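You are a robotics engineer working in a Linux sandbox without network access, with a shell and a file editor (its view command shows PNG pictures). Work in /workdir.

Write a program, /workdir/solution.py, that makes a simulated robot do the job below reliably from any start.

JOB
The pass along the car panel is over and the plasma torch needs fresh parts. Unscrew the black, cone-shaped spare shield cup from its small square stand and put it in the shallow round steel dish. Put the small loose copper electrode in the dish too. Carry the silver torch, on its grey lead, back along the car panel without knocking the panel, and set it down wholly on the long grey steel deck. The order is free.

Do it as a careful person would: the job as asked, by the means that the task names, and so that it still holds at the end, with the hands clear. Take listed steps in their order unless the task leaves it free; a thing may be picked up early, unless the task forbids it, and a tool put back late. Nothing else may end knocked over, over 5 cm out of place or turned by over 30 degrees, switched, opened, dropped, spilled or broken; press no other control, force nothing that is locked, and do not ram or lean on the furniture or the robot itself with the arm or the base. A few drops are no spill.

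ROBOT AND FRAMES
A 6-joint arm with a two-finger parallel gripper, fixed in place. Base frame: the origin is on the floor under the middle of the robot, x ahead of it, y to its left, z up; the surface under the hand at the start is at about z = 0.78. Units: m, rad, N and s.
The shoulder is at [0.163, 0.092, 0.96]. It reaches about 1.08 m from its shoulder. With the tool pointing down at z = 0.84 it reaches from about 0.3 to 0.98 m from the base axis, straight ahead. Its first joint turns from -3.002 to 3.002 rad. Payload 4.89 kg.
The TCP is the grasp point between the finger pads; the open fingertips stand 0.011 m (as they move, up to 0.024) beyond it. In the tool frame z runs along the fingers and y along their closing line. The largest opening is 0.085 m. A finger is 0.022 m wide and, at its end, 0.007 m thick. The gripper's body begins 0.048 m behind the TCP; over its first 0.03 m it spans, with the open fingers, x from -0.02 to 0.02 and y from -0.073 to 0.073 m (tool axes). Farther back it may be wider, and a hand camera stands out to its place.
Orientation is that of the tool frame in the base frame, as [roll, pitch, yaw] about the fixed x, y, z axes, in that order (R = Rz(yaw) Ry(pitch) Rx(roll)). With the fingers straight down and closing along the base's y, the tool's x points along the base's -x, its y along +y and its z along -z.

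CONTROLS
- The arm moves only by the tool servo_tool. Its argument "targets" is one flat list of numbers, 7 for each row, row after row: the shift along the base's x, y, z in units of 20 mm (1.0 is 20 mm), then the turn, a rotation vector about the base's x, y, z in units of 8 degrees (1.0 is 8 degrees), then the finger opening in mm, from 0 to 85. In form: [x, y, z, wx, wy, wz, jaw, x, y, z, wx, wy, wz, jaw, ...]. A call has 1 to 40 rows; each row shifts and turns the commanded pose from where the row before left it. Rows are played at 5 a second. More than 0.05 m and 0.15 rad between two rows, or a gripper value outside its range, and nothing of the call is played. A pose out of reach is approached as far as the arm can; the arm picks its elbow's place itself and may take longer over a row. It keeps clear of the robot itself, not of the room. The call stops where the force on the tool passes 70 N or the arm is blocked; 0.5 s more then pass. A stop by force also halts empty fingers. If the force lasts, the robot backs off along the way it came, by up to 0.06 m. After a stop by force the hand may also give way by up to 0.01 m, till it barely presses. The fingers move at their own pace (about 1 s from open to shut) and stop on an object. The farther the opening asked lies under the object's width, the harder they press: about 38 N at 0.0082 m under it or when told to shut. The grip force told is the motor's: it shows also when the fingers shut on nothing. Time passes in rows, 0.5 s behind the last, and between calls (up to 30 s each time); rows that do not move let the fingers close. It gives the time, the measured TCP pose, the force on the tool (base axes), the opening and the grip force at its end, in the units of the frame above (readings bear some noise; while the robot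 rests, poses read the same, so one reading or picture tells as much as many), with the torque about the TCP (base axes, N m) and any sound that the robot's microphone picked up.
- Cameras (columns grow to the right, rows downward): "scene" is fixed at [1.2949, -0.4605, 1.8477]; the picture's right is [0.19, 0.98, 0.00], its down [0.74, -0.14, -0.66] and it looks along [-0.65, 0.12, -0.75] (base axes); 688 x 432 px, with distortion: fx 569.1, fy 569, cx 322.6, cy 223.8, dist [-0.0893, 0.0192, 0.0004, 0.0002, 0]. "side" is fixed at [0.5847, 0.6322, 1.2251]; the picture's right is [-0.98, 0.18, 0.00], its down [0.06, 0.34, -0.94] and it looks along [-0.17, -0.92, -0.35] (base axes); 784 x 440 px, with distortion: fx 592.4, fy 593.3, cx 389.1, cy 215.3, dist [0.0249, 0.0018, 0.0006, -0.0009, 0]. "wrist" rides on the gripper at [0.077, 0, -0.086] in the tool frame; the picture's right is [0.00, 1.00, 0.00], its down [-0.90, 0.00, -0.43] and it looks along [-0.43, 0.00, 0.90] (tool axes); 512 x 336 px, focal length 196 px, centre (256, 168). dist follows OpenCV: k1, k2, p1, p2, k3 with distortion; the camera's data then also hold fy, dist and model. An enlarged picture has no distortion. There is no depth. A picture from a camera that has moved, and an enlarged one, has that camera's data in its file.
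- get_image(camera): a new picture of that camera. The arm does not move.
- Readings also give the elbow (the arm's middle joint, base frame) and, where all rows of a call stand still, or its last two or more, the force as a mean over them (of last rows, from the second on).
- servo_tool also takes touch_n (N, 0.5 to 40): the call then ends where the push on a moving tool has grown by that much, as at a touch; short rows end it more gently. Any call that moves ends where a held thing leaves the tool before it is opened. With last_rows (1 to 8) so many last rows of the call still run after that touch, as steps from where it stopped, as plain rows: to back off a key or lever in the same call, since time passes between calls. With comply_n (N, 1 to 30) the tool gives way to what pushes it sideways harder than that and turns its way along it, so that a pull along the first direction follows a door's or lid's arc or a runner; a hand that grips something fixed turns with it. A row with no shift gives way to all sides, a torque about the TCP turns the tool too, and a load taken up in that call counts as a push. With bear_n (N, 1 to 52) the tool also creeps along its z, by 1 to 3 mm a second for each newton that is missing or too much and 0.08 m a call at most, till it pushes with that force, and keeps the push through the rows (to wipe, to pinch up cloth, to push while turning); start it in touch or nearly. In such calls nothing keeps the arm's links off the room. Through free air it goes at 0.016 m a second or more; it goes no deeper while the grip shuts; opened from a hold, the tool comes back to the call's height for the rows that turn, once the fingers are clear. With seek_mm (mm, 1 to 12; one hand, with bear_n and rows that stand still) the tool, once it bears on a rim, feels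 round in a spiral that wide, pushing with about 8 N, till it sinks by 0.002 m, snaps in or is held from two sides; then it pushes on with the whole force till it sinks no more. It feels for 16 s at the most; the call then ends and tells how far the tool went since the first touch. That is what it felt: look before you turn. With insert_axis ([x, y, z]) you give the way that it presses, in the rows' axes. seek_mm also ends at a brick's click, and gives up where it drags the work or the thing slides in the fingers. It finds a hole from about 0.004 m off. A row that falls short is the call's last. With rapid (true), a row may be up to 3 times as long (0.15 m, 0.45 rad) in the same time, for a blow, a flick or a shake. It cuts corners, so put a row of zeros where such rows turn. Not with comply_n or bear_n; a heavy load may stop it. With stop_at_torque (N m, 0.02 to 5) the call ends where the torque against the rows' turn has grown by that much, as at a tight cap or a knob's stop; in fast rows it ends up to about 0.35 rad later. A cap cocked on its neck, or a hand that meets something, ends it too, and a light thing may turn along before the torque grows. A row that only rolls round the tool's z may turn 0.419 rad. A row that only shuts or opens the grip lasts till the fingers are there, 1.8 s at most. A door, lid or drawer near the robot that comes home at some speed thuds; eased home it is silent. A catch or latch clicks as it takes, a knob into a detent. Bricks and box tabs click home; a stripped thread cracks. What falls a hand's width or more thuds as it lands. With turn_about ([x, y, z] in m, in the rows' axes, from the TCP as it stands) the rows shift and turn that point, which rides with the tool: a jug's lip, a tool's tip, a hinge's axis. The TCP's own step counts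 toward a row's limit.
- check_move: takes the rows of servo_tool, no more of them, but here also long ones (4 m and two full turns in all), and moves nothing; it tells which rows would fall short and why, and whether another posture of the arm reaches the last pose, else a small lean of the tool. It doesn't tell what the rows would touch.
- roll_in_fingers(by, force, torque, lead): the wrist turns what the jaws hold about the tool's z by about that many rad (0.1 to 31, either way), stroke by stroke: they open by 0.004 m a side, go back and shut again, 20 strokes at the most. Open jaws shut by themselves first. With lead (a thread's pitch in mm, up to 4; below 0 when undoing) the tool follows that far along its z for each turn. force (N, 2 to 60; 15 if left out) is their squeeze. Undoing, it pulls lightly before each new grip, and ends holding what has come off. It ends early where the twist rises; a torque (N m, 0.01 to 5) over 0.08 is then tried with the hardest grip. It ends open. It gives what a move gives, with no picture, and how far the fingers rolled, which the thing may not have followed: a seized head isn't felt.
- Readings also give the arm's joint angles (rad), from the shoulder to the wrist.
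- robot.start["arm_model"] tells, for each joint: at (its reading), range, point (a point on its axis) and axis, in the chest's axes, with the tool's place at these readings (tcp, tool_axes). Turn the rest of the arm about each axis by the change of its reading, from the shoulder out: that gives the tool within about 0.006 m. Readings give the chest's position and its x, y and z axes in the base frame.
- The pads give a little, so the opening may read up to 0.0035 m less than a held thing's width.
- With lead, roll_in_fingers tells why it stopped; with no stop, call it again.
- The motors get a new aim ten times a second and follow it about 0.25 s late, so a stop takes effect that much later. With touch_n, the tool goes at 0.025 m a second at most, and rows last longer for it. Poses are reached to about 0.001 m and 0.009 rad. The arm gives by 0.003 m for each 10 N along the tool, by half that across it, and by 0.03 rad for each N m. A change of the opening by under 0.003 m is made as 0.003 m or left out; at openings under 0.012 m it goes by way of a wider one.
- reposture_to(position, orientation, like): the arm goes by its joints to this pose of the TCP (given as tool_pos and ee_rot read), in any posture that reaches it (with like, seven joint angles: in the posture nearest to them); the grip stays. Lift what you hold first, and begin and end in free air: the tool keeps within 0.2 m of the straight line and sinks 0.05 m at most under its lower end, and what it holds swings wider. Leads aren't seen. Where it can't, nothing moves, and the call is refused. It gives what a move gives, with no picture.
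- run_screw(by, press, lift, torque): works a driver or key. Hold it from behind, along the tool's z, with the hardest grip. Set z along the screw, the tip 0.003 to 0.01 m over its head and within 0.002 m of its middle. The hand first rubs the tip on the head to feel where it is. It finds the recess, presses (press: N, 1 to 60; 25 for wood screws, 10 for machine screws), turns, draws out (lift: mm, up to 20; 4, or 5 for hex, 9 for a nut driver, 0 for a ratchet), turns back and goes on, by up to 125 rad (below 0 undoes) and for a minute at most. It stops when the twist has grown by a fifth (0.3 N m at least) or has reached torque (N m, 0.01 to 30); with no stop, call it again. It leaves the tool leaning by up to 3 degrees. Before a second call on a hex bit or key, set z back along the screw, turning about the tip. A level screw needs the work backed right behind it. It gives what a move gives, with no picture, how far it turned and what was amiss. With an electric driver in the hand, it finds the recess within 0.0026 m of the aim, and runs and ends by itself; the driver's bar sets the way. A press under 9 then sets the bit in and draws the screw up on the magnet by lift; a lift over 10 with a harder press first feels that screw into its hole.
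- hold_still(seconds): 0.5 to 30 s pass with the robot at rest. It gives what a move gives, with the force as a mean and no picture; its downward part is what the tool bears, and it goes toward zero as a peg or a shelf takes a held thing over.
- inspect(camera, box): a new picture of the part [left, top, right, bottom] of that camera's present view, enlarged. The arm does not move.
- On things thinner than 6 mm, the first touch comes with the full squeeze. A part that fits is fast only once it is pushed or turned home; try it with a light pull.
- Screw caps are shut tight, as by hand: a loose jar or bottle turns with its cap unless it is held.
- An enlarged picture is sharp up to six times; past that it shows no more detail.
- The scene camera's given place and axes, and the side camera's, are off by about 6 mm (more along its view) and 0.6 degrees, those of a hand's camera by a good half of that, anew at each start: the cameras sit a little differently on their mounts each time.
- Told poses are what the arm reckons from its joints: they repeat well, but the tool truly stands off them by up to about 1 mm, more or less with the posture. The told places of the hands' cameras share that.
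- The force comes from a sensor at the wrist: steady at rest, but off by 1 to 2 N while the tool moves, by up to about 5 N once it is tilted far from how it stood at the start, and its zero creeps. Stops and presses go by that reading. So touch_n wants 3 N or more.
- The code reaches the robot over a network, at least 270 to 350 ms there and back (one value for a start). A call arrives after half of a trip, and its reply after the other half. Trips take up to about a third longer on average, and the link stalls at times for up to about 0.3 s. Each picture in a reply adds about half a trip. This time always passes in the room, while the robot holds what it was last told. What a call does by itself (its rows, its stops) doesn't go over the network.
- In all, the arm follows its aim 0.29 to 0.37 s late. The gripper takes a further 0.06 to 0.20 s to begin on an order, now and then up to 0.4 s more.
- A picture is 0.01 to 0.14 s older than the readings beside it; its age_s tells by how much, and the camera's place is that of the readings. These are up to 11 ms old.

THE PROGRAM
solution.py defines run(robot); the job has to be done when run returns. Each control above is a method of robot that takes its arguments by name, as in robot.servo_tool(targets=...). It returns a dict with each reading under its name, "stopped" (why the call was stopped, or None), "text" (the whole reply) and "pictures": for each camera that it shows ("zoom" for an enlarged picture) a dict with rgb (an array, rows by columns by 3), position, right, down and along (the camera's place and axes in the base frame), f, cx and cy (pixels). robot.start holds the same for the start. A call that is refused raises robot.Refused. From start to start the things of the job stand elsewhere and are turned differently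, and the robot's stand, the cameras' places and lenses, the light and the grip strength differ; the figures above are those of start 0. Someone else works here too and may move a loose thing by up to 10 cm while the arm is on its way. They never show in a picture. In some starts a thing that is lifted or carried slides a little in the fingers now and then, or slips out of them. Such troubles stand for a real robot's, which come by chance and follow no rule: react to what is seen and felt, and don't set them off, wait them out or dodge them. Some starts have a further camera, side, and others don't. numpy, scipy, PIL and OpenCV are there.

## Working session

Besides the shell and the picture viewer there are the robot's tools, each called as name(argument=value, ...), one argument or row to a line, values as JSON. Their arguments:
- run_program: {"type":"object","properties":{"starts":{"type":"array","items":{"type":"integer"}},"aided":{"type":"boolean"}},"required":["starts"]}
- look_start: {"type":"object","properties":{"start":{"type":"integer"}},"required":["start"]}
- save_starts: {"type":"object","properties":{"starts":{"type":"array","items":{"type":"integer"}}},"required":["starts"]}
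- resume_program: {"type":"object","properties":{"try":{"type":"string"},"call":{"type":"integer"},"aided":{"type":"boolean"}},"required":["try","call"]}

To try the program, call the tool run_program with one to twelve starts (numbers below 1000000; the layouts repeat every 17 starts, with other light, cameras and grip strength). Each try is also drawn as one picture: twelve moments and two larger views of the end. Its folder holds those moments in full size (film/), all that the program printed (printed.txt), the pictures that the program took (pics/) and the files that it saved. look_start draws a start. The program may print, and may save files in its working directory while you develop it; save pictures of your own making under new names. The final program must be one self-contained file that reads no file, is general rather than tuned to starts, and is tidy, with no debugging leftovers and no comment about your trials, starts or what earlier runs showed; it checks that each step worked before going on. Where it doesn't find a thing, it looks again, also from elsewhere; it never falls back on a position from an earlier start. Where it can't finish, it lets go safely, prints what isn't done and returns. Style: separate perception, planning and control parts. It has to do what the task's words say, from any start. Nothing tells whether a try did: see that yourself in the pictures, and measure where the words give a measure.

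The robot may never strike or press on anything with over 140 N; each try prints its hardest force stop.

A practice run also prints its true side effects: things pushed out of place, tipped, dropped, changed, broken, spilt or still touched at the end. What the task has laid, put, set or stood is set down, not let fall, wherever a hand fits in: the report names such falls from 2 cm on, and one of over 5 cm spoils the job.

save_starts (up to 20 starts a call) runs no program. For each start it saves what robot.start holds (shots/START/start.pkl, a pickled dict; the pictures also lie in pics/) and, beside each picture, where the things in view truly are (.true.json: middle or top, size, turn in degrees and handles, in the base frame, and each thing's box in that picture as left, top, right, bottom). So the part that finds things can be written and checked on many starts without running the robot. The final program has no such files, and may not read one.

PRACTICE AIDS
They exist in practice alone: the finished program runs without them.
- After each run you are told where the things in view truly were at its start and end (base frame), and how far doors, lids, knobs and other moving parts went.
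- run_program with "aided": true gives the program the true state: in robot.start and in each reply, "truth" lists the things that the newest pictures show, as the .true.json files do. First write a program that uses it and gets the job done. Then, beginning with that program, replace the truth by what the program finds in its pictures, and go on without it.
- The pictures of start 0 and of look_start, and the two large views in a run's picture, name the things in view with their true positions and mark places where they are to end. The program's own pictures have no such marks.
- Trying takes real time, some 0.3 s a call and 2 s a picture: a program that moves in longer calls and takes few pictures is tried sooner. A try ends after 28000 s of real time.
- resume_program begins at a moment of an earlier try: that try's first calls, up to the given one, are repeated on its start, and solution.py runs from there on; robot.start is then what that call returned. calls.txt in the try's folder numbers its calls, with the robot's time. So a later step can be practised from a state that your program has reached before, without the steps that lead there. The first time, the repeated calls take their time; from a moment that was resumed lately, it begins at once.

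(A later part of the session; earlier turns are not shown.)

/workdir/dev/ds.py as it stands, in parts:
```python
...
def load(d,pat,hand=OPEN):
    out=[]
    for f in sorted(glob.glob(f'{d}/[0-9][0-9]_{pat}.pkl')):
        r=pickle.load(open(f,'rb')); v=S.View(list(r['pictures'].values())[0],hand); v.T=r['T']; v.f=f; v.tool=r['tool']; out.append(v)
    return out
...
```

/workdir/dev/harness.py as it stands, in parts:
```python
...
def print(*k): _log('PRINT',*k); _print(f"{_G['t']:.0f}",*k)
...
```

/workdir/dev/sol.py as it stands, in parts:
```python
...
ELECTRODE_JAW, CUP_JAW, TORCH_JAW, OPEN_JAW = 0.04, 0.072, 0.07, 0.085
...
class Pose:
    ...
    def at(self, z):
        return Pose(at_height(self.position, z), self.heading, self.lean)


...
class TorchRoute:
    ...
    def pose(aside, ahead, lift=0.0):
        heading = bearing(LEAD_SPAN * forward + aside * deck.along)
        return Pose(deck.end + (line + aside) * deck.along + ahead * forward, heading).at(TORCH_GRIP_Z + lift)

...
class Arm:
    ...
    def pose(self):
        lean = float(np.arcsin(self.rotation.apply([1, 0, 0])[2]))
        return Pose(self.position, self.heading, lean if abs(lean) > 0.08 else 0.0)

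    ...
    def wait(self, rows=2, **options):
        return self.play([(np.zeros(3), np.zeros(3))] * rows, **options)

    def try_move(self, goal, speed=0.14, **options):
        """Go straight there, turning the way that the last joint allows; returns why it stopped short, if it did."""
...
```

```bash
cd /workdir && cat src/h_*.py | head -330; ls src; cat dev/pm.py
```

```text
# ---------------------------------------------------------------------------------------------
# Control: the arm
# ---------------------------------------------------------------------------------------------
class Arm:
    ROWS_PER_SECOND, SHIFT_UNIT, TURN_UNIT = 5, 0.02, np.radians(8)
    GIVE = 0.0004  # m along the tool for each N

    def __init__(self, robot):
        self.robot, self.reading = robot, robot.start
        self.jaw = min(self.gap, OPEN_JAW)
        self.weightless = self.upward_force
        self.reach = Reach(robot.start)
        picture, inverse = robot.start["pictures"]["wrist"], self.rotation.inv()
        self.camera = dict(picture, position=inverse.apply(picture["position"] - self.position),
                           **{axis: inverse.apply(picture[axis]) for axis in ("right", "down", "along")})

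    @property
    def position(self):
        return np.array(self.reading["tool_pos"])

    @property
    def rotation(self):
        return Rotation.from_euler("xyz", self.reading["ee_rot"])

    @property
    def heading(self):
        return bearing(self.rotation.apply([1, 0, 0]))

    @property
    def pose(self):
        lean = float(np.arcsin(self.rotation.apply([1, 0, 0])[2]))
        return Pose(self.position, self.heading, lean if abs(lean) > 0.08 else 0.0)

    @property
    def gap(self):
        return self.reading["finger_gap"]

    @property
    def upward_force(self):
        return self.reading.get("mean force", self.reading["ft_force"])[2]

    def play(self, steps, **options):
        """Play (shift, turn) rows with the present jaw; returns why they were stopped, if they were."""
        rows = [[*np.divide(shift, self.SHIFT_UNIT), *np.divide(turn, self.TURN_UNIT), 1000 * self.jaw]
                for shift, turn in steps]
        for first in range(0, len(rows), 40):
            self.reading = self.robot.servo_tool(targets=np.ravel(rows[first:first + 40]).tolist(), **options)
            if self.reading["stopped"]:
                break
        return self.reading["stopped"]

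    def wait(self, rows=2, **options):
        return self.play([(np.zeros(3), np.zeros(3))] * rows, **options)

    def try_move(self, goal, speed=0.14, **options):
        """Go straight there, turning the way that the last joint allows; returns why it stopped short, if it did."""
        start, inward = self.pose, self.reach.inward
        first, last = (inward(p.position) + wrap(p.heading - inward(p.position)) for p in (start, goal))
        shift = goal.position - start.position
        count = int(np.ceil(max(np.linalg.norm(shift) * self.ROWS_PER_SECOND / speed,
                                (abs(last - first) + abs(goal.lean - start.lean)) / 0.13, 1)))
        angles = np.linspace([first, start.lean], [last, goal.lean], count + 1)[1:]
        turns = [self.rotation] + [Pose(goal.position, *pair).rotation for pair in angles]
        return self.play([(shift / count, (b * a.inv()).as_rotvec()) for a, b in zip(turns, turns[1:])], **options)

    def move(self, goal, **options):
        stopped = self.try_move(goal, **options)
        if stopped or np.linalg.norm(self.position - goal.position) > 0.012:
            trouble = Collision if "passed its limit" in (stopped or "") else Setback
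            raise trouble(f"the hand {stopped or 'fell short of its goal'}")

    def move_z(self, z, **options):
        self.move(self.pose.at(z), **options)

    def rise_to(self, z, **options):
        """Go up to z at least and stand the hand upright, drawing it in where the arm is too short for that."""
        straight = min(z, self.reach.ceiling(self.pose))
        if self.position[2] < straight - 0.003:
            self.move_z(straight, **options)
        place = self.reach.drawn_in(at_height(self.position, max(z, self.position[2])))
        if np.linalg.norm(place - self.position) > 0.005 or self.pose.lean > 0:
            self.move(Pose(place, self.heading), **options)

    def lower_to_touch(self, z, force):
        """Go down slowly, to z at the lowest; tells whether something was touched."""
        stopped = self.try_move(self.pose.at(z), speed=0.015, touch_n=force)
        return bool(stopped) and self.position[2] > z + 0.001

    def set_jaw(self, opening):
        self.jaw = opening
        self.wait(3)

    def twist(self, angle, press):
        """Turn anticlockwise about the fingers while bearing down, and take the load off again."""
        free = self.upward_force
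        self.wait(8, bear_n=press)
        count = int(np.ceil(angle / np.radians(16)))
        stopped = self.play([(np.zeros(3), angle / count * UP)] * count, bear_n=press)
        self.ease_to(free)
        return stopped

    def ease_to(self, force):
        """Creep up or down until the upward force on the tool is about this."""
        for _ in range(5):
            excess = self.upward_force - force
            if abs(excess) < 1.5:
                break
            self.play([(excess * self.GIVE / 2 * UP, np.zeros(3))] * 2 + [(np.zeros(3), np.zeros(3))] * 2)

    def _hand(self):
        """What the fingers, and a thing in them, hide of the wrist view."""
        if self.jaw > 0:
            return 0.09, 0.50, 2.8 * self.gap
        return (0.08, -0.13, 0.22) if self.gap > 0.025 else (0.06, 0.06, 0.24)

    def look(self, masked=True):
        return View(self.robot.get_image(camera="wrist")["pictures"]["wrist"], self._hand() if masked else None)

    def look_closely(self, point, half):
        """An enlarged wrist picture that reaches `half` to each side of the point."""
        camera, local = self.camera, self.rotation.inv().apply(point - self.position) - self.camera["position"]
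        depth = local @ camera["along"]
        middle = camera["f"] * np.array([local @ camera["right"], local @ camera["down"]]) / depth
        size = np.array(camera["rgb"].shape[1::-1])
        reach = np.clip(camera["f"] * half / depth, 30, size[1] / 2) * size / size[1]
        middle = np.clip(middle + [camera["cx"], camera["cy"]], reach, size - reach)
        box = [int(value) for value in (*(middle - reach), *(middle + reach))]
        return View(self.robot.inspect(camera="wrist", box=box)["pictures"]["zoom"], self._hand())
a_head.py
b_view.py
c_deck.py
d_outline.py
e_parts.py
f_scene.py
g_plan.py
h_arm.py
i_job.py
import sys,glob
from PIL import Image, ImageDraw
run,ns=sys.argv[1],sys.argv[2].split(','); cols=int(sys.argv[3]) if len(sys.argv)>3 else 3
W,H=512,336
im=Image.new('RGB',(W*cols,H*((len(ns)+cols-1)//cols)))
for i,n in enumerate(ns):
    f=[g for g in glob.glob(f'runs/{run}/pics/{int(n):03d}_*.png') if 'scene' not in g and 'side' not in g][0]
    p=Image.open(f).convert('RGB').resize((W,H))
    ImageDraw.Draw(p).text((4,4),n,fill=(255,255,0))
    im.paste(p,(i%cols*W,i//cols*H))
im.save('dev/a.png')
```

```bash
cd /workdir && python3 dev/pm.py 051_start4007 78,81,84,100,102,117,119,124 4 2>&1 | tail -3; ls runs/051_start4007/film
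```

```text
00_0s.png
01_38s.png
02_58s.png
03_81s.png
04_101s.png
05_129s.png
06_154s.png
07_195s.png
08_230s.png
09_293s.png
10_344s.png
11_428s.png
```

View /workdir/dev/a.png

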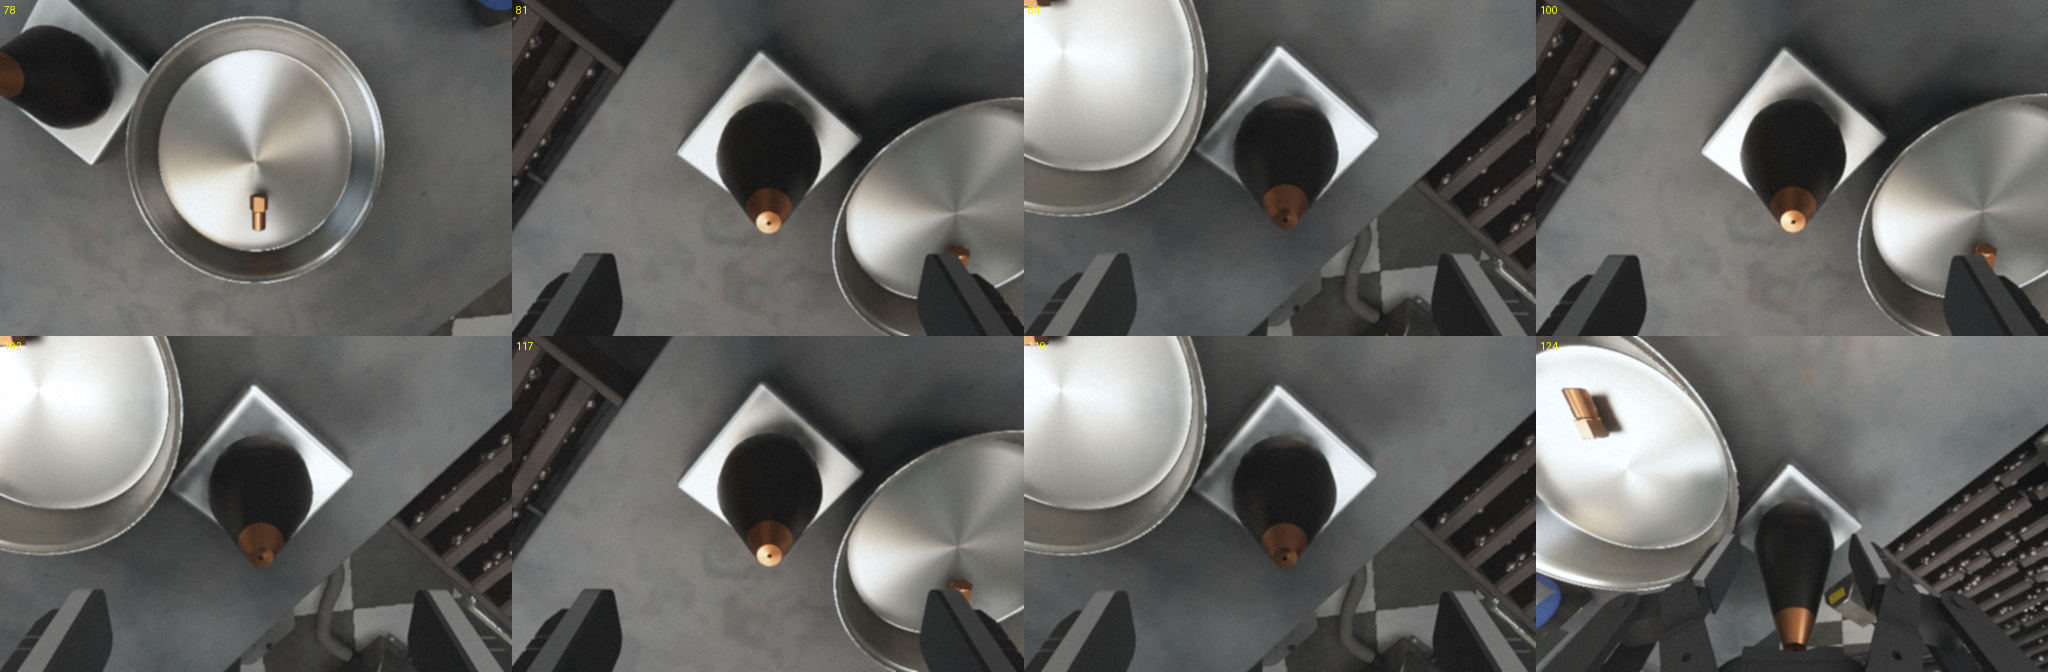

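```bash
cd /workdir && python3 - <<'E'
import json,glob
for n in (81,84,96,100,102,113,117,119,124,137):
    f=glob.glob(f'runs/051_start4007/pics/{n:03d}_*.json')[0]
    d=json.load(open(f))
    print(n,{k:d[k] for k in d if k in('position','right','along','down')})
E
cat src/g_plan.py
```

```text
81 {'position': [0.5694, -0.1722, 1.0049], 'right': [0.0748, 0.9972, -0.0003], 'down': [0.9015, -0.0675, 0.4276], 'along': [0.4263, -0.0322, -0.904]}
84 {'position': [0.7225, -0.1854, 1.0044], 'right': [-0.0835, -0.9965, -0.0053], 'down': [-0.8983, 0.073, 0.4332], 'along': [-0.4314, 0.041, -0.9013]}
96 {'position': [0.7227, -0.1845, 1.0851], 'right': [-0.0747, -0.9972, 0.0039], 'down': [-0.9011, 0.0691, 0.428], 'along': [-0.4271, 0.0285, -0.9037]}
100 {'position': [0.5697, -0.1716, 1.0051], 'right': [0.0808, 0.9967, -0.0002], 'down': [0.899, -0.0728, 0.4317], 'along': [0.4303, -0.035, -0.902]}
102 {'position': [0.7228, -0.1843, 1.0051], 'right': [-0.0797, -0.9968, 0.0014], 'down': [-0.9005, 0.0726, 0.4287], 'along': [-0.4275, 0.0329, -0.9035]}
113 {'position': [0.7225, -0.1843, 1.0852], 'right': [-0.0786, -0.9969, -0.002], 'down': [-0.9017, 0.0703, 0.4266], 'along': [-0.4251, 0.0354, -0.9044]}
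117 {'position': [0.5697, -0.1722, 1.0054], 'right': [0.0718, 0.9974, -0.0017], 'down': [0.9007, -0.0641, 0.4296], 'along': [0.4284, -0.0324, -0.903]}
119 {'position': [0.7228, -0.1837, 1.0052], 'right': [-0.0754, -0.9971, 0.004], 'down': [-0.9007, 0.0698, 0.4288], 'along': [-0.4279, 0.0287, -0.9034]}
124 {'position': [0.7235, -0.184, 0.9186], 'right': [-0.0772, -0.997, -0.0052], 'down': [-0.9002, 0.0674, 0.4302], 'along': [-0.4286, 0.0379, -0.9026]}
137 {'position': [0.7221, -0.1843, 0.9177], 'right': [-0.0803, -0.9967, 0.0008], 'down': [-0.9, 0.0729, 0.4297], 'along': [-0.4283, 0.0338, -0.903]}


# ---------------------------------------------------------------------------------------------
# Planning. The hand points down; its heading is the way from the fingers to the camera.
# ---------------------------------------------------------------------------------------------
HOVER_Z, SURVEY_Z = DECK_Z + 0.14, DECK_Z + 0.36
ELECTRODE_JAW, CUP_JAW, TORCH_JAW, OPEN_JAW = 0.04, 0.072, 0.07, 0.085
ELECTRODE_HANG, CUP_HANG = FINGERTIP + 0.0015, 0.0305
WIDE_JAW_LIFT = np.array([0, 0, 0, 0.006])  # off the obstacles' tops: fingers that stand wide apart reach less far down
TORCH_GRIP_Z = BLOCK_TOP_Z - 0.023
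# Lifts of the torch along the panel, over to the deck, and at most: the higher, the more of its lead hangs on it.
TORCH_LOW, TORCH_ACROSS, TORCH_HIGH = 0.018, 0.034, 0.056
LEAD_SPAN = 0.57  # how far behind the torch its lead holds still


@dataclass
class Pose:
    """A lean tips the fingers toward the heading; they still close along a level line."""
    position: np.ndarray
    heading: float
    lean: float = 0.0

    @property
    def rotation(self):
        ahead = direction(self.heading)
        upright = Rotation.from_matrix(np.column_stack([ahead, np.cross(-UP, ahead), -UP]))
        return upright * Rotation.from_rotvec([0, self.lean, 0])

    def at(self, z):
        return Pose(at_height(self.position, z), self.heading, self.lean)


class Reach:
    """Where the arm can put the hand, from its model."""

    def __init__(self, start):
        model = start["arm_model"]
        points, axes, tcp = np.array(model["point"]), np.array(model["axis"]), np.array(model["tcp"])
        links = np.diff(points[[1, 3, 4]], axis=0)
        self.pivot = np.array(start["chest position"]) + points[0]
        self.length = np.linalg.norm(np.cross(links, axes[1]), axis=1).sum() - 0.005
        self.sideways = (tcp - points[0]) @ axes[1]
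        self.wrist_link, self.hand_length = np.abs(axes[5:7] @ (tcp - points[5]))
        self.roll_range = model["range"][-1][1]

    def inward(self, point):
        """The heading at which the last joint is in the middle of its range."""
        offset = point - self.pivot
        return bearing(offset) - np.arcsin(self.sideways / max(np.hypot(*offset[:2]), 0.2)) + np.pi

    def inner_heading(self, point, heading):
        """This heading or its opposite, whichever the wrist takes more easily there."""
        return self.inward(point) + wrap(heading - self.inward(point), np.pi)

    def swung_to(self, pose, point):
        """The upright pose at the point that leaves the last joint as it is at the given pose."""
        return Pose(point, pose.heading + self.inward(point) - self.inward(pose.position))

    def spare_roll(self, pose):
        """How much further the last joint could safely turn at this pose."""
        return self.roll_range - 0.15 - abs(wrap(pose.heading - self.inward(pose.position)))

    def ceiling(self, pose):
        """The highest level to which this pose can be raised."""
        fingers = pose.rotation.apply(UP)
        wrist = pose.position - self.hand_length * fingers
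        outward = -direction(self.inward(wrist))
        link = np.cross(fingers, np.cross(UP, outward))
        forearm_end = wrist - self.wrist_link * link / np.linalg.norm(link) - self.pivot
        room = self.length ** 2 - (forearm_end @ outward) ** 2
        return pose.position[2] - forearm_end[2] + np.sqrt(room) if room > 0 else -np.inf

    def drawn_in(self, point):
        """The point, moved level toward the robot until the upright hand reaches it."""
        step = 0.004 * direction(bearing(self.pivot - point))
        while self.ceiling(Pose(point, 0.0)) < point[2] and level_distance(point, self.pivot) > 0.4:
            point = point + step
        return point

    def allows(self, pose):
        return self.spare_roll(pose) > 0 and self.ceiling(pose) > pose.position[2] + 0.08


def clearance(pose, jaw, obstacles):
    """The least level distance from the hand to an obstacle that reaches up to it."""
    # Fingers, their links, the body and the camera: from and to along the heading, half width, underside.
    parts = ((-FINGER_WIDTH / 2, FINGER_WIDTH / 2, jaw / 2 + 0.01, -FINGERTIP),
             (-0.02, 0.024, jaw / 2 + 0.03, 0.015), (-0.04, 0.04, 0.073, PALM), (0.0, 0.11, 0.045, 0.06))
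    offsets = obstacles[:, :2] - pose.position[:2]
    x, y = offsets @ direction(pose.heading)[:2], offsets @ direction(pose.heading + np.pi / 2)[:2]
    least, sine = 1.0, np.sin(pose.lean)
    for rear, front, half, underside in parts:
        along = x - np.clip(x, rear - (underside + 0.03) * sine, front - underside * sine)
        gaps = np.hypot(along, y - np.clip(y, -half, half)) - obstacles[:, 2]
        lowest = pose.position[2] + underside * np.cos(pose.lean) + rear * sine
        least = gaps[obstacles[:, 3] > lowest - 0.003].min(initial=least)
    return float(least)


def gaps_to_line(start, end, obstacles):
    line, offsets = (end - start)[:2], obstacles[:, :2] - start[:2]
    nearest = np.clip(offsets @ line / (line @ line + 1e-12), 0, 1)[:, None] * line
    return np.linalg.norm(offsets - nearest, axis=1) - obstacles[:, 2]


def travel_height(start, end, hang, obstacles):
    """The lowest TCP height at which the hand, however turned, and what hangs under it pass over everything."""
    gaps = gaps_to_line(start, end, obstacles)
    undersides = np.select([gaps < 0.05, gaps < 0.085, gaps < 0.13], [-hang, 0.015, 0.06], 1.0)
    return float(np.max(obstacles[:, 3] - undersides, initial=DISH_RIM_Z + hang)) + 0.013


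def plan_carry(start, end, hang, obstacles, deck):
    """The next point to make for and the height to keep: round tall things rather than over them."""
    def height(via):
        return max(travel_height(start, via, hang, obstacles), travel_height(via, end, hang, obstacles))

    sideways = direction(bearing(end - start) + np.pi / 2)
    detours = [start + share * (end - start) + offset * sideways
               for share in (0.2, 0.4, 0.6, 0.8) for offset in np.arange(-0.135, 0.14, 0.03)]
    best = min([end] + [via for via in detours if deck.margin(via) > 0.07],
               key=lambda via: height(via) + 0.2 * (level_distance(start, via) + level_distance(via, end)))
    return best, height(best)


def best_pose(choices, jaw, obstacles, reach, least_room=-0.008):
    """Of (pose, cost) pairs, the cheapest that the arm reaches and that leaves room round the hand."""
    rated = [(cost - 400 * min(room, 0.012) - 3000 * min(room, 0) - 0.2 * reach.spare_roll(pose), pose)
             for pose, cost in choices for room in [clearance(pose, jaw, obstacles)]
             if room > least_room and reach.allows(pose)]
    if not rated:
        raise NoRoom("the place is out of reach, or there is no room for the hand")
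    return min(rated, key=lambda choice: choice[0])[1]


def plan_electrode_grasp(scene, reach, like=None):
    """Where the open fingers come down for the electrode, within a quarter turn of a pose `like` it.

    That is upright and across its middle; leaning if it lies far off; ahead of it if a neighbour is too close.
    """
    piece, choices = scene.electrode, []
    stances = ([(0, 0, 0)] + [(0, ahead, 3 + 80 * ahead) for ahead in (0.012, 0.024, 0.036)]
               + [(lean, -0.01 * np.sin(lean), 3 + 6 * lean) for lean in (0.3, 0.45, 0.6)])
    skews = np.radians([*range(-50, 51, 10), 90])
    for half, skew, (lean, ahead, cost) in itertools.product((0, np.pi), skews, stances):
        heading = piece.angle + half + skew
        z = piece.centre[2] - ELECTRODE_R + ELECTRODE_HANG * np.cos(lean) + FINGER_WIDTH / 2 * np.sin(lean)
        if like is None or abs(wrap(heading - like.heading)) < np.pi / 2:
            choices.append((Pose(at_height(piece.centre + ahead * direction(heading), z), heading, lean),
                            cost + min(3 * abs(skew) + 4 * skew ** 2, 7)))
    return best_pose(choices, ELECTRODE_JAW, scene.obstacles("electrode"), reach)


def cup_grasps(scene, cup):
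    """Poses, with their costs, that close the fingers across the cup's skirt, however it rests."""
    lowest = max(scene.floor(cup.centre) + FINGERTIP + 0.002, cup.point(CUP_HEIGHT)[2] - CUP_HEIGHT + CUP_HANG)
    if cup.upright:
        return [(Pose(cup.point(0.016), heading).at(lowest), 0.0) for heading in np.radians(np.arange(0, 360, 15))]
    choices, stances = [], ((0.016, 0.0, 0), (0.024, 0.0, 3), (0.008, 0.0, 3), (0.008, 0.016, 6))
    for half, aside, (along, rise, cost) in itertools.product((0, np.pi), (0.0, -0.006, 0.006), stances):
        point = cup.point(along) + aside * cup.across[0]
        choices.append((Pose(point, bearing(cup.axis) + half).at(max(lowest, point[2] + rise)),
                        cost + half / 3 + 500 * abs(aside)))
    return choices


def plan_cup_grasp(scene, reach):
    cup = scene.cup
    obstacles = scene.obstacles("cup", "stand") if scene.floor(cup.centre) == STAND_TOP_Z else scene.obstacles("cup")
    return best_pose(cup_grasps(scene, cup), CUP_JAW, obstacles - WIDE_JAW_LIFT, reach,
                     -0.006 if cup.upright else -0.002)


@dataclass
class Nudge:
    """The shut fingertips start here and shift; they push the cup or roll it by its top, to about `result`."""
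    kind: str
    start: Pose
    shift: np.ndarray
    result: Cup


def cup_nudges(cup, reach):
    """Pushes along the lying cup's axis, on the lip of its mouth or on its cone, and rolls to either side."""
    forward = direction(bearing(cup.axis))
    heading = reach.inner_heading(cup.centre, bearing(cup.across[0]))
    for kind, touch, way in (("lip", cup.ridge(0.0) - 0.008 * UP, forward), ("cone", cup.ridge(0.04), -forward)):
        for length in (0.03, 0.05, 0.07):
            yield Nudge(kind, Pose(touch - 0.02 * way + FINGERTIP * UP, heading), (length + 0.013) * way,
                        Cup(cup.mouth + length * way, cup.axis))
    for sign in (1, -1):
        way, axis = sign * cup.across[0], Rotation.from_rotvec(-0.25 * sign * UP).apply(cup.axis)
        yield Nudge("roll", Pose(cup.ridge(0.017) - 0.007 * way + FINGERTIP * UP, heading), 0.036 * way,
                    Cup(cup.mouth + 0.021 * way, axis))


def plan_cup_nudge(scene, reach, tried):
    """The nudge that best makes room for a grasp, shoves the neighbours least, and is not of a kind much tried."""
    cup, obstacles = scene.cup, scene.obstacles("cup")
    solids = np.vstack([scene.obstacles("cup", "dish"), (*scene.dish.centre[:2], DISH_RIM_R - 0.003, DISH_RIM_Z)])

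    def shove(result, along, radius):
        now, on_way = (gaps_to_line(cup.point(along), end.point(along), solids) - radius for end in (cup, result))
        return (np.minimum(now, 0) - np.minimum(on_way, 0)).max()

    def cost(nudge):
        result = nudge.result
        room = max(clearance(pose, CUP_JAW, obstacles - WIDE_JAW_LIFT) for pose, _ in cup_grasps(scene, result))
        return (2 * max(shove(result, *ring) for ring in Cup.BODY) - min(room, 0.008) + 0.01 * tried.count(nudge.kind)
                + 0.05 * np.linalg.norm(nudge.shift) + 0.5 * max(0.0, 0.05 - scene.deck.margin(result.centre)))

    def feasible(nudge):
        poses = [Pose(nudge.start.position + share * nudge.shift, nudge.start.heading) for share in (0, 0.3, 0.6, 1)]
        return all(reach.allows(pose) and clearance(pose, 0.0, obstacles) > 0 for pose in poses)

    nudges = list(filter(feasible, cup_nudges(cup, reach)))
    if not nudges:
        raise NoRoom("there is no room to get at the cup")
    return min(nudges, key=cost)


def plan_drop(scene, name, hang, jaw, ahead, heading, reach):
    """Where the TCP sets the named thing down in the dish; the thing's middle lies `ahead` of the TCP.

    It goes behind the dish's middle, so that the camera sees the dish, and away from the other part.
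    """
    other = scene.cup if name == "electrode" else scene.electrode
    offsets = (0.036,) if name == "electrode" else (0.026, 0.017, 0.008)
    choices = []
    for angle, offset in itertools.product(heading + np.radians(np.arange(0, 360, 15)), offsets):
        middle = scene.dish.centre - offset * direction(angle)
        cost = abs(wrap(angle - heading)) / 3 + 100 * abs(offset - 0.017)
        if scene.in_dish(other):
            cost -= 300 * min(level_distance(middle, other.centre), 0.05 if name == "cup" else 1.0)
        choices.append((Pose(at_height(middle - ahead * direction(angle), DISH_FLOOR_Z + hang), angle), cost))
    return best_pose(choices, jaw, scene.obstacles(name), reach)


@dataclass
class TorchRoute:
    """The poses of the hand on the way from the pass line to the deck."""
    forward: np.ndarray
    poses: list

    def ahead_of(self, point):
        """The height to keep at this point, and the poses still to come."""
        progress, here = [pose.position @ self.forward for pose in self.poses], point @ self.forward
        rest = [pose for pose, there in zip(self.poses[:-1], progress) if there > here + 0.01]
        return np.interp(here, progress, [pose.position[2] for pose in self.poses]), rest + self.poses[-1:]


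def plan_torch_route(scene):
    """Low along the panel and a little off it till the nose is at the deck, then up and over to a free lane.

    The torch steers into the lane, so that its stiff lead does not twist it out of the fingers.
    """
    deck, obstacles, offset = scene.deck, scene.obstacles("torch"), scene.torch.centre - scene.deck.end
    forward = -deck.across * np.sign(offset @ deck.across)
    line, start = float(offset @ deck.along) - 0.03, float(offset @ forward)
    edge, rest = -DECK_WIDTH / 2, -(TORCH_REAR + TORCH_NOSE) / 2 + 0.015

    def pose(aside, ahead, lift=0.0):
        heading = bearing(LEAD_SPAN * forward + aside * deck.along)
        return Pose(deck.end + (line + aside) * deck.along + ahead * forward, heading).at(TORCH_GRIP_Z + lift)

    def gaps(hand, rear):
        return gaps_to_line(*(hand.position + end * direction(hand.heading) for end in (rear, TORCH_NOSE)), obstacles)

    def cost(lane):
        return abs(lane - 0.12) - 20 * gaps(pose(lane, rest), edge - rest).min(initial=TORCH_R + 0.025)

    crossing = np.linspace((0.0, edge - TORCH_NOSE + 0.01), (min(np.arange(-0.02, 0.23, 0.01), key=cost), rest), 6)
    passed = np.min([gaps(pose(*place), TORCH_REAR) for place in crossing], axis=0) < TORCH_R
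    lift = np.clip(obstacles[passed, 3].max(initial=DECK_Z) - DECK_Z + 0.012, TORCH_ACROSS, TORCH_HIGH)
    low = [pose(0.0, ahead, TORCH_LOW) for ahead in np.linspace(start + 0.05, edge - TORCH_NOSE - 0.02, 4)]
    return TorchRoute(forward, low + [pose(*place, lift) for place in crossing])
```

```bash
cd /workdir && cat src/a_head.py src/f_scene.py; cat dev/mk.sh; ls dev
```

```text
"""Unscrew the spare shield cup, put it and the electrode in the dish, and bring the torch to the deck."""
import itertools
from dataclasses import dataclass, replace
from functools import cached_property

import cv2
import numpy as np
from scipy.optimize import minimize
from scipy.spatial.transform import Rotation

# ---------------------------------------------------------------------------------------------
# Shapes of the things and of the hand (m)
# ---------------------------------------------------------------------------------------------
UP = np.array([0.0, 0.0, 1.0])
DECK_Z, DECK_WIDTH, DECK_LENGTH = 0.78, 0.39, 0.9  # the length is that of the part in use
DISH_RIM_R, DISH_RIM_Z = 0.074, DECK_Z + 0.04
DISH_FLOOR_R, DISH_FLOOR_Z, DISH_FOOT_R = 0.0635, DECK_Z + 0.013, 0.055
STAND_SIDE, STAND_TOP_Z, STAND_PEG_R, STAND_PEG_Z = 0.07, DECK_Z + 0.022, 0.02, DECK_Z + 0.034
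CUP_R, CUP_SKIRT, CUP_NECK, CUP_HEIGHT = 0.025, 0.02, 0.064, 0.075
CUP_NECK_R, CUP_TIP_R = 0.0088, 0.0043
ELECTRODE_R, ELECTRODE_LENGTH = 0.006, 0.024
# The torch is measured from the middle of the grip block on its post, forward along its barrel.
BLOCK_LENGTH, BLOCK_WIDTH, BLOCK_TOP_Z = 0.044, 0.036, DECK_Z + 0.182
POST_LENGTH, POST_WIDTH = 0.031, 0.022
TORCH_R, BARREL_R, BARREL_Z = 0.0295, 0.023, DECK_Z + 0.029
TORCH_REAR, SILVER_REAR, SILVER_FRONT, TORCH_NOSE = -0.09, -0.017, 0.102, 0.171
FINGER_WIDTH, FINGERTIP, PALM = 0.022, 0.024, 0.048


class Setback(Exception):
    """A step did not work; the text tells what was seen or felt."""


class NoRoom(Setback):
    """No pose of the hand fits."""


class Missing(Setback):
    """A thing was looked for everywhere and not seen."""


class Collision(Setback):
    """The hand ran into something where the way was thought free."""


def direction(angle):
    """Level unit vector at this angle from the base's x."""
    return np.array([np.cos(angle), np.sin(angle), 0.0])


def unit(vector):
    return vector / np.linalg.norm(vector)


def bearing(vector):
    return float(np.arctan2(vector[1], vector[0]))


def wrap(angle, period=2 * np.pi):
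    return (angle + period / 2) % period - period / 2


def at_height(point, z):
    return np.array([point[0], point[1], z])


def level_distance(a, b):
    return float(np.hypot(a[0] - b[0], a[1] - b[1]))




# ---------------------------------------------------------------------------------------------
# Perception: what is known of the things
# ---------------------------------------------------------------------------------------------
class Scene:
    """The latest sighting of each thing. The see_ methods update one and tell whether it was seen."""

    def __init__(self, deck):
        self.deck = deck
        self.dish = self.stand = self.cup = self.electrode = self.torch = None
        self.cup_screwed_on = True
        self.clutter = np.zeros((0, 4))

    def floor(self, point):
        """The height on which a thing rests at this place."""
        if self.dish and level_distance(point, self.dish.centre) < DISH_RIM_R:
            return DISH_FLOOR_Z
        if self.stand and level_distance(point, self.stand.centre) < STAND_SIDE / 2:
            return STAND_TOP_Z
        return DECK_Z

    def _floor_behind(self, view, pixel):
        """The height on which a small thing seen at this pixel rests; None where the dish's wall mirrors it."""
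        def within(thing, radius, z):
            return bool(thing) and level_distance(view.on_level(pixel, z)[0], thing.centre) < radius

        if within(self.dish, DISH_RIM_R, DISH_RIM_Z):
            return DISH_FLOOR_Z if within(self.dish, DISH_FLOOR_R + 0.002, DISH_FLOOR_Z + ELECTRODE_R) else None
        if within(self.dish, DISH_FOOT_R, DECK_Z + ELECTRODE_R):
            return None
        return STAND_TOP_Z if within(self.stand, STAND_SIDE / 2 - 0.005, STAND_TOP_Z + ELECTRODE_R) else DECK_Z

    def _find_cup(self, views, near, reach):
        if self.cup_screwed_on:
            return find_cup(views, self.deck, near, reach, lambda point: STAND_TOP_Z, loose=False)
        cups = [find_cup([view], self.deck, near, reach, self.floor, loose=True) for view in views]
        cups = [cup for cup in cups if cup and (reach < 0.1 or cup.score > 0.38)
                and not (self.torch and level_distance(cup.centre, self._torch_cup().centre) < 0.04)]
        return max(cups, key=lambda cup: cup.score, default=None)

    def _torch_cup(self):
        """The torch's own shield cup, which looks just like the spare one."""
        axis = direction(self.torch.angle)
        return Cup(at_height(self.torch.centre + (TORCH_NOSE - CUP_HEIGHT) * axis, BARREL_Z), axis)

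    def _area(self, thing, reach):
        if thing is None or reach is None:
            return self.deck.point(DECK_LENGTH / 2, 0), DECK_LENGTH / 2 + 0.05
        return thing.centre, reach

    def _keep(self, name, sighting):
        if sighting is not None:
            setattr(self, name, sighting)
        return sighting is not None

    def see_dish(self, views, reach=None):
        dish = find_dish(views, self.deck, *self._area(self.dish, reach))
        if dish and self.in_dish(self.electrode):
            self.electrode.centre += dish.centre - self.dish.centre
        return self._keep("dish", dish)

    def see_stand(self, views, reach):
        return self._keep("stand", find_stand(views, self.stand.centre, reach))

    def see_cup(self, views, reach=None):
        seen = self._keep("cup", self._find_cup(views, *self._area(self.cup, reach)))
        if seen and self.cup_screwed_on:
            self.stand = find_stand(views, self.cup.centre, 0.012) or Sighting(self.cup.centre, self.deck.angle, 0.0)
        return seen

    def pin_cup(self, views):
        """See the cup in two close views from opposite sides, so that the error of the camera's mount cancels."""
        guesses = [self.cup]
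        for view in views:
            if self.see_cup([view], 0.06):
                guesses.append(self.cup)
        if self.cup_screwed_on:
            fits = [flat_cup(views, self.cup, lambda point: STAND_TOP_Z)]
        else:
            self.see_dish(views, 0.015)
            self.see_stand(views, 0.03)
            fits = [fit for guess in guesses for fit in (flat_cup(views, guess, self.floor), propped_cup(views, guess))]
        self.cup = max((cup for cup in fits if cup and cup.score > 0.28),
                       key=lambda cup: cup.score - 0.06 * cup.propped, default=None)
        return self.cup is not None

    def cup_has_moved(self, view):
        """Whether the cup, still on its stand, is now seen elsewhere."""
        cup = self.cup_screwed_on and self._find_cup([view], self.cup.centre, 0.05)
        return bool(cup) and level_distance(cup.centre, self.cup.centre) > 0.018

    def see_electrode(self, views, reach=None):
        cups = ([(self.cup, 0.007)] if self.cup else []) + ([(self._torch_cup(), 0.02)] if self.torch else [])
        near, reach = self._area(self.electrode, reach)
        pieces = [(view, piece) for view in views for piece in copper_pieces(view, self._floor_behind, cups)
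                  if level_distance(piece.centre, near) < reach and self.deck.margin(piece.centre) > -0.01]
        return self._keep("electrode", find_electrode(views, pieces))

    def see_torch(self, views, near, reach):
        return self._keep("torch", find_torch(views, near, reach))

    def see_clutter(self, views):
        things = ((self.dish, DISH_RIM_R + 0.018), (self.stand, STAND_SIDE), (self.electrode, ELECTRODE_LENGTH))
        self.clutter = find_clutter(views, self.deck, [(*thing.centre[:2], r) for thing, r in things if thing])

    def cup_on_stand(self):
        return self.cup_screwed_on or self.cup.upright and level_distance(self.cup.centre, self.stand.centre) < 0.012

    def in_dish(self, thing):
        return (bool(thing and self.dish) and thing.centre[2] > DISH_FLOOR_Z
                and level_distance(thing.centre, self.dish.centre) < DISH_FLOOR_R + 0.003)

    def cup_placed(self):
        """Whether the cup rests in the dish, and not on its rim."""
        return (self.in_dish(self.cup) and not self.cup_screwed_on
                and level_distance(self.cup.centre, self.dish.centre) < DISH_FLOOR_R - 0.008)

    def electrode_placed(self):
        """Whether the electrode lies in the dish, and not where the cup still has to go."""
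        return self.in_dish(self.electrode) and (
            self.cup_placed() or level_distance(self.electrode.centre, self.dish.centre) > 0.022)

    def torch_points(self):
        """Points along the torch's barrel, from its rear to its nose."""
        return self.torch.centre + np.linspace(TORCH_REAR, TORCH_NOSE, 12)[:, None] * direction(self.torch.angle)

    def torch_on_deck(self):
        half_widths = np.linspace(TORCH_R, 0.01, 12)
        return bool(self.torch) and bool(np.all(self.deck.margin(self.torch_points()) > half_widths))

    def obstacles(self, *without):
        """Discs (x, y, radius, top) over the things, apart from the named ones."""
        def known(name):
            return None if name in without else getattr(self, name)

        discs = []
        if known("dish"):
            rim = [self.dish.centre + (DISH_RIM_R - 0.003) * direction(a) for a in np.radians(np.arange(0, 360, 6))]
            discs += [(*point[:2], 0.005, DISH_RIM_Z + 0.002) for point in rim]
        if known("stand"):
            plate = Grid(self.stand.centre, 0.4 * STAND_SIDE, 0.2 * STAND_SIDE, self.stand.angle).points(0.0)
            discs += [(*point[:2], 0.009, STAND_TOP_Z) for point in plate.reshape(-1, 3)]
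            discs.append((*self.stand.centre[:2], STAND_PEG_R, STAND_PEG_Z))
        if known("cup"):
            for height, radius in ((CUP_SKIRT, CUP_R), (0.042, 0.02), (CUP_HEIGHT, 0.012)):
                point = self.cup.point(height)
                discs.append((*point[:2], radius, point[2] + (0 if self.cup.upright else radius)))
        if known("electrode"):
            discs.append((*self.electrode.centre[:2], ELECTRODE_LENGTH / 2, self.electrode.centre[2] + ELECTRODE_R))
        if known("torch"):
            discs += [(*point[:2], TORCH_R, BARREL_Z + TORCH_R) for point in self.torch_points()]
            discs.append((*(self.torch.centre + 0.015 * direction(self.torch.angle))[:2], 0.042, BLOCK_TOP_Z))
        return np.vstack([self.clutter, np.reshape(discs, (-1, 4))])
#!/bin/bash
cd /workdir; cat src/[a-z]_*.py > solution.py; for f in "$@"; do cat dev/$f.py >> solution.py; done; python3 -c "import solution" && rm -rf __pycache__; wc -l solution.py
a.png
awk.py
b.png
cdrop.py
cs.py
drag.py
ds.py
ed.py
ewk.py
gather.py
geo.py
harness.py
lane.py
lay.py
m_scene0.png
m_scene1.png
m_wrist0.png
m_wrist1.png
mk.sh
mont.py
pin.txt
pm.py
pure_028.py
pure_034.py
pure_050.py
pure_051.py
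rl.py
show.py
sol.py
src_034
summ.py
t_b.py
t_c3.py
t_c4.py
t_c5.py
t_cl.py
t_cop.py
t_cup.py
t_cup2.py
t_deck.py
t_deck2.py
t_deck3.py
t_deck4.py
t_deck5.py
t_dish.py
t_dish2.py
t_e.py
t_el.py
t_fr.py
t_ly.py
t_ly2.py
t_ly3.py
t_ly4.py
t_pin.py
t_t.py
t_t2.py
t_t3.py
t_tf.py
t_tf2.py
t_tm.py
t_torch10.py
t_torch9.py
tb.py
tcar.py
tdrop.py
texp.py
tonly.py
tx.sh
x1.py
x2.py
x3.py
xlib.py
```

```bash
cd /workdir && cat > dev/probe.py <<'E'


def run(robot):
    arm = Arm(robot)
    arm.jaw = CUP_JAW
    print("start", arm.position, np.degrees(arm.heading), arm.gap, robot.start["ft_force"], robot.start["ft_torque"])
    print([ (t.get("name"), t) for t in robot.start.get("truth", [])])
    goal = arm.pose.at(0.8325)
    s = arm.try_move(goal, touch_n=6)
    print(s, arm.position, arm.reading["ft_force"], arm.reading["ft_torque"])
    print(arm.reading["text"])
    arm.wait()
    print(arm.position, arm.reading["ft_force"], arm.reading["ft_torque"])
    robot.get_image(camera="wrist")
    robot.inspect(camera="wrist", box=[130, 120, 330, 260])
    for c in ("scene", "side"):
        r = robot.get_image(camera=c)
    print(r.get("truth"))
E
dev/mk.sh probe
```

```text
1764 solution.py
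```

resume_program(
  try="051_start4007",
  call=67,
  aided=true,
)

```text
start 4007: the program crashed; ended at 139 s after 0 calls; force stops 0; side effects: none; picture: runs/052_start4007/film.png
truly, at the start (base frame, m): left cup stand middle [0.646, -0.179, 0.797], turned 135.0 degrees; spare shield cup middle [0.646, -0.179, 0.84], turned 135.0 degrees; steel parts dish middle [0.653, -0.016, 0.801], turned 135.0 degrees; spare electrode middle [0.782, -0.03, 0.785], turned 95.0 degrees; plasma torch middle [0.298, -0.636, 0.871], turned 133.0 degrees; steel deck top [1.138, -0.502, 0.78], turned 135.0 degrees; shield cup middle [0.379, -0.558, 0.809], turned 133.0 degrees; near right strap nut middle [0.598, -0.465, 0.812], turned 135.0 degrees; near right strap middle [0.625, -0.466, 0.805], turned to -0.0 degrees (shut 0.0, open 50.0)
truly, at the end (base frame, m): left cup stand middle [0.646, -0.179, 0.797], turned 135.0 degrees; spare shield cup middle [0.646, -0.179, 0.84], turned 135.0 degrees; steel parts dish middle [0.698, -0.075, 0.801], turned 135.0 degrees; spare electrode middle [0.73, -0.074, 0.799], turned 91.0 degrees; plasma torch middle [0.298, -0.636, 0.871], turned 133.0 degrees; steel deck top [1.138, -0.502, 0.78], turned 135.0 degrees; tape measure middle [0.592, 0.058, 0.813], turned -145.0 degrees; near right strap nut middle [0.598, -0.465, 0.812], turned 135.0 degrees; near right strap middle [0.625, -0.466, 0.805], turned to -0.0 degrees (shut 0.0, open 50.0)
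truly, parts that move: near right strap turns from 0 (shut) to 50 (open) degrees: -0 at the start, -0 to -0 on the way, -0 at the end
Traceback (most recent call last):
  File "solution.py", line 1750, in run
    arm = Arm(robot)
  File "solution.py", line 1111, in __init__
    picture, inverse = robot.start["pictures"]["wrist"], self.rotation.inv()
                       ~~~~~~~~~~~~~~~~~~~~~~~^^^^^^^^^
KeyError: 'wrist'
```

```bash
cd /workdir && python3 - <<'E'
s=open('dev/probe.py').read()
s=s.replace("    arm = Arm(robot)\n","    robot.start = dict(robot.start, **robot.get_image(camera='wrist'))\n    arm = Arm(robot)\n")
s=s.replace("    print([ (t.get(\"name\"), t) for t in robot.start.get(\"truth\", [])])\n","")
s=s.replace("    print(r.get(\"truth\"))\n","")
open('dev/probe.py','w').write(s)
E
dev/mk.sh probe
```

```text
1763 solution.py
```

resume_program(
  try="051_start4007",
  call=67,
  aided=true,
)

```text
start 4007: the program ran to its end; ended at 148 s after 7 calls; force stops 0; side effects: parts dish is still touched; picture: runs/053_start4007/film.png
truly, at the start (base frame, m): left cup stand middle [0.646, -0.179, 0.797], turned 135.0 degrees; spare shield cup middle [0.646, -0.179, 0.84], turned 135.0 degrees; steel parts dish middle [0.653, -0.016, 0.801], turned 135.0 degrees; spare electrode middle [0.782, -0.03, 0.785], turned 95.0 degrees; plasma torch middle [0.298, -0.636, 0.871], turned 133.0 degrees; steel deck top [1.138, -0.502, 0.78], turned 135.0 degrees; shield cup middle [0.379, -0.558, 0.809], turned 133.0 degrees; near right strap nut middle [0.598, -0.465, 0.812], turned 135.0 degrees; near right strap middle [0.625, -0.466, 0.805], turned to -0.0 degrees (shut 0.0, open 50.0)
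truly, at the end (base frame, m): left cup stand middle [0.646, -0.179, 0.797], turned 135.0 degrees; spare shield cup middle [0.646, -0.179, 0.84], turned 135.0 degrees; steel parts dish middle [0.698, -0.075, 0.801], turned 135.0 degrees; spare electrode middle [0.73, -0.074, 0.799], turned 91.0 degrees; plasma torch middle [0.298, -0.636, 0.871], turned 133.0 degrees; steel deck top [1.138, -0.502, 0.78], turned 135.0 degrees; tape measure middle [0.592, 0.058, 0.813], turned -145.0 degrees; near right strap middle [0.625, -0.466, 0.805], turned to -0.0 degrees (shut 0.0, open 50.0); near right strap nut middle [0.598, -0.465, 0.812], turned 135.0 degrees
truly, parts that move: near right strap turns from 0 (shut) to 50 (open) degrees: -0 at the start, -0 to -0 on the way, -0 at the end
start [ 0.6458 -0.1778  0.9198] -4.354479242994257 0.072 [-0.3, 0.4, -0.2] [-0.1, -0.05, 0.0]
stopped in row 4: the force on the tool changed by as much as was asked; the commanded pose now lies on the row's line, as far along as the tool got [ 0.6465 -0.1783  0.838 ] [-0.1, -0.5, 0.7] [0.09, -0.04, 0.02]
time: 143.5
tool_pos: [0.6465, -0.1783, 0.838]
ee_rot: [-3.141, 0.005, -0.075]
ft_force: [-0.1, -0.5, 0.7]
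ft_torque: [0.09, -0.04, 0.02]
finger_gap: 0.072
grip_force: 0.2
joint angles: [-0.515, 0.492, 0.0, 1.784, 2.271, 1.574, 2.702]
elbow: [0.238, -0.0931, 1.335]
joints allow a turn about the tool's z of: [0.349, -5.76]
chest position: [-0.0001, -0.0, 0.96]
chest axes: [[1.0, 0.0, 0.0], [0.0, 1.0, 0.0], [0.0, 0.0, 1.0]]
stopped in row 4: the force on the tool changed by as much as was asked; the commanded pose now lies on the row's line, as far along as the tool got
[ 0.6464 -0.1782  0.838 ] [0.2, -0.6, 0.3] [0.09, 0.0, 0.0]
```

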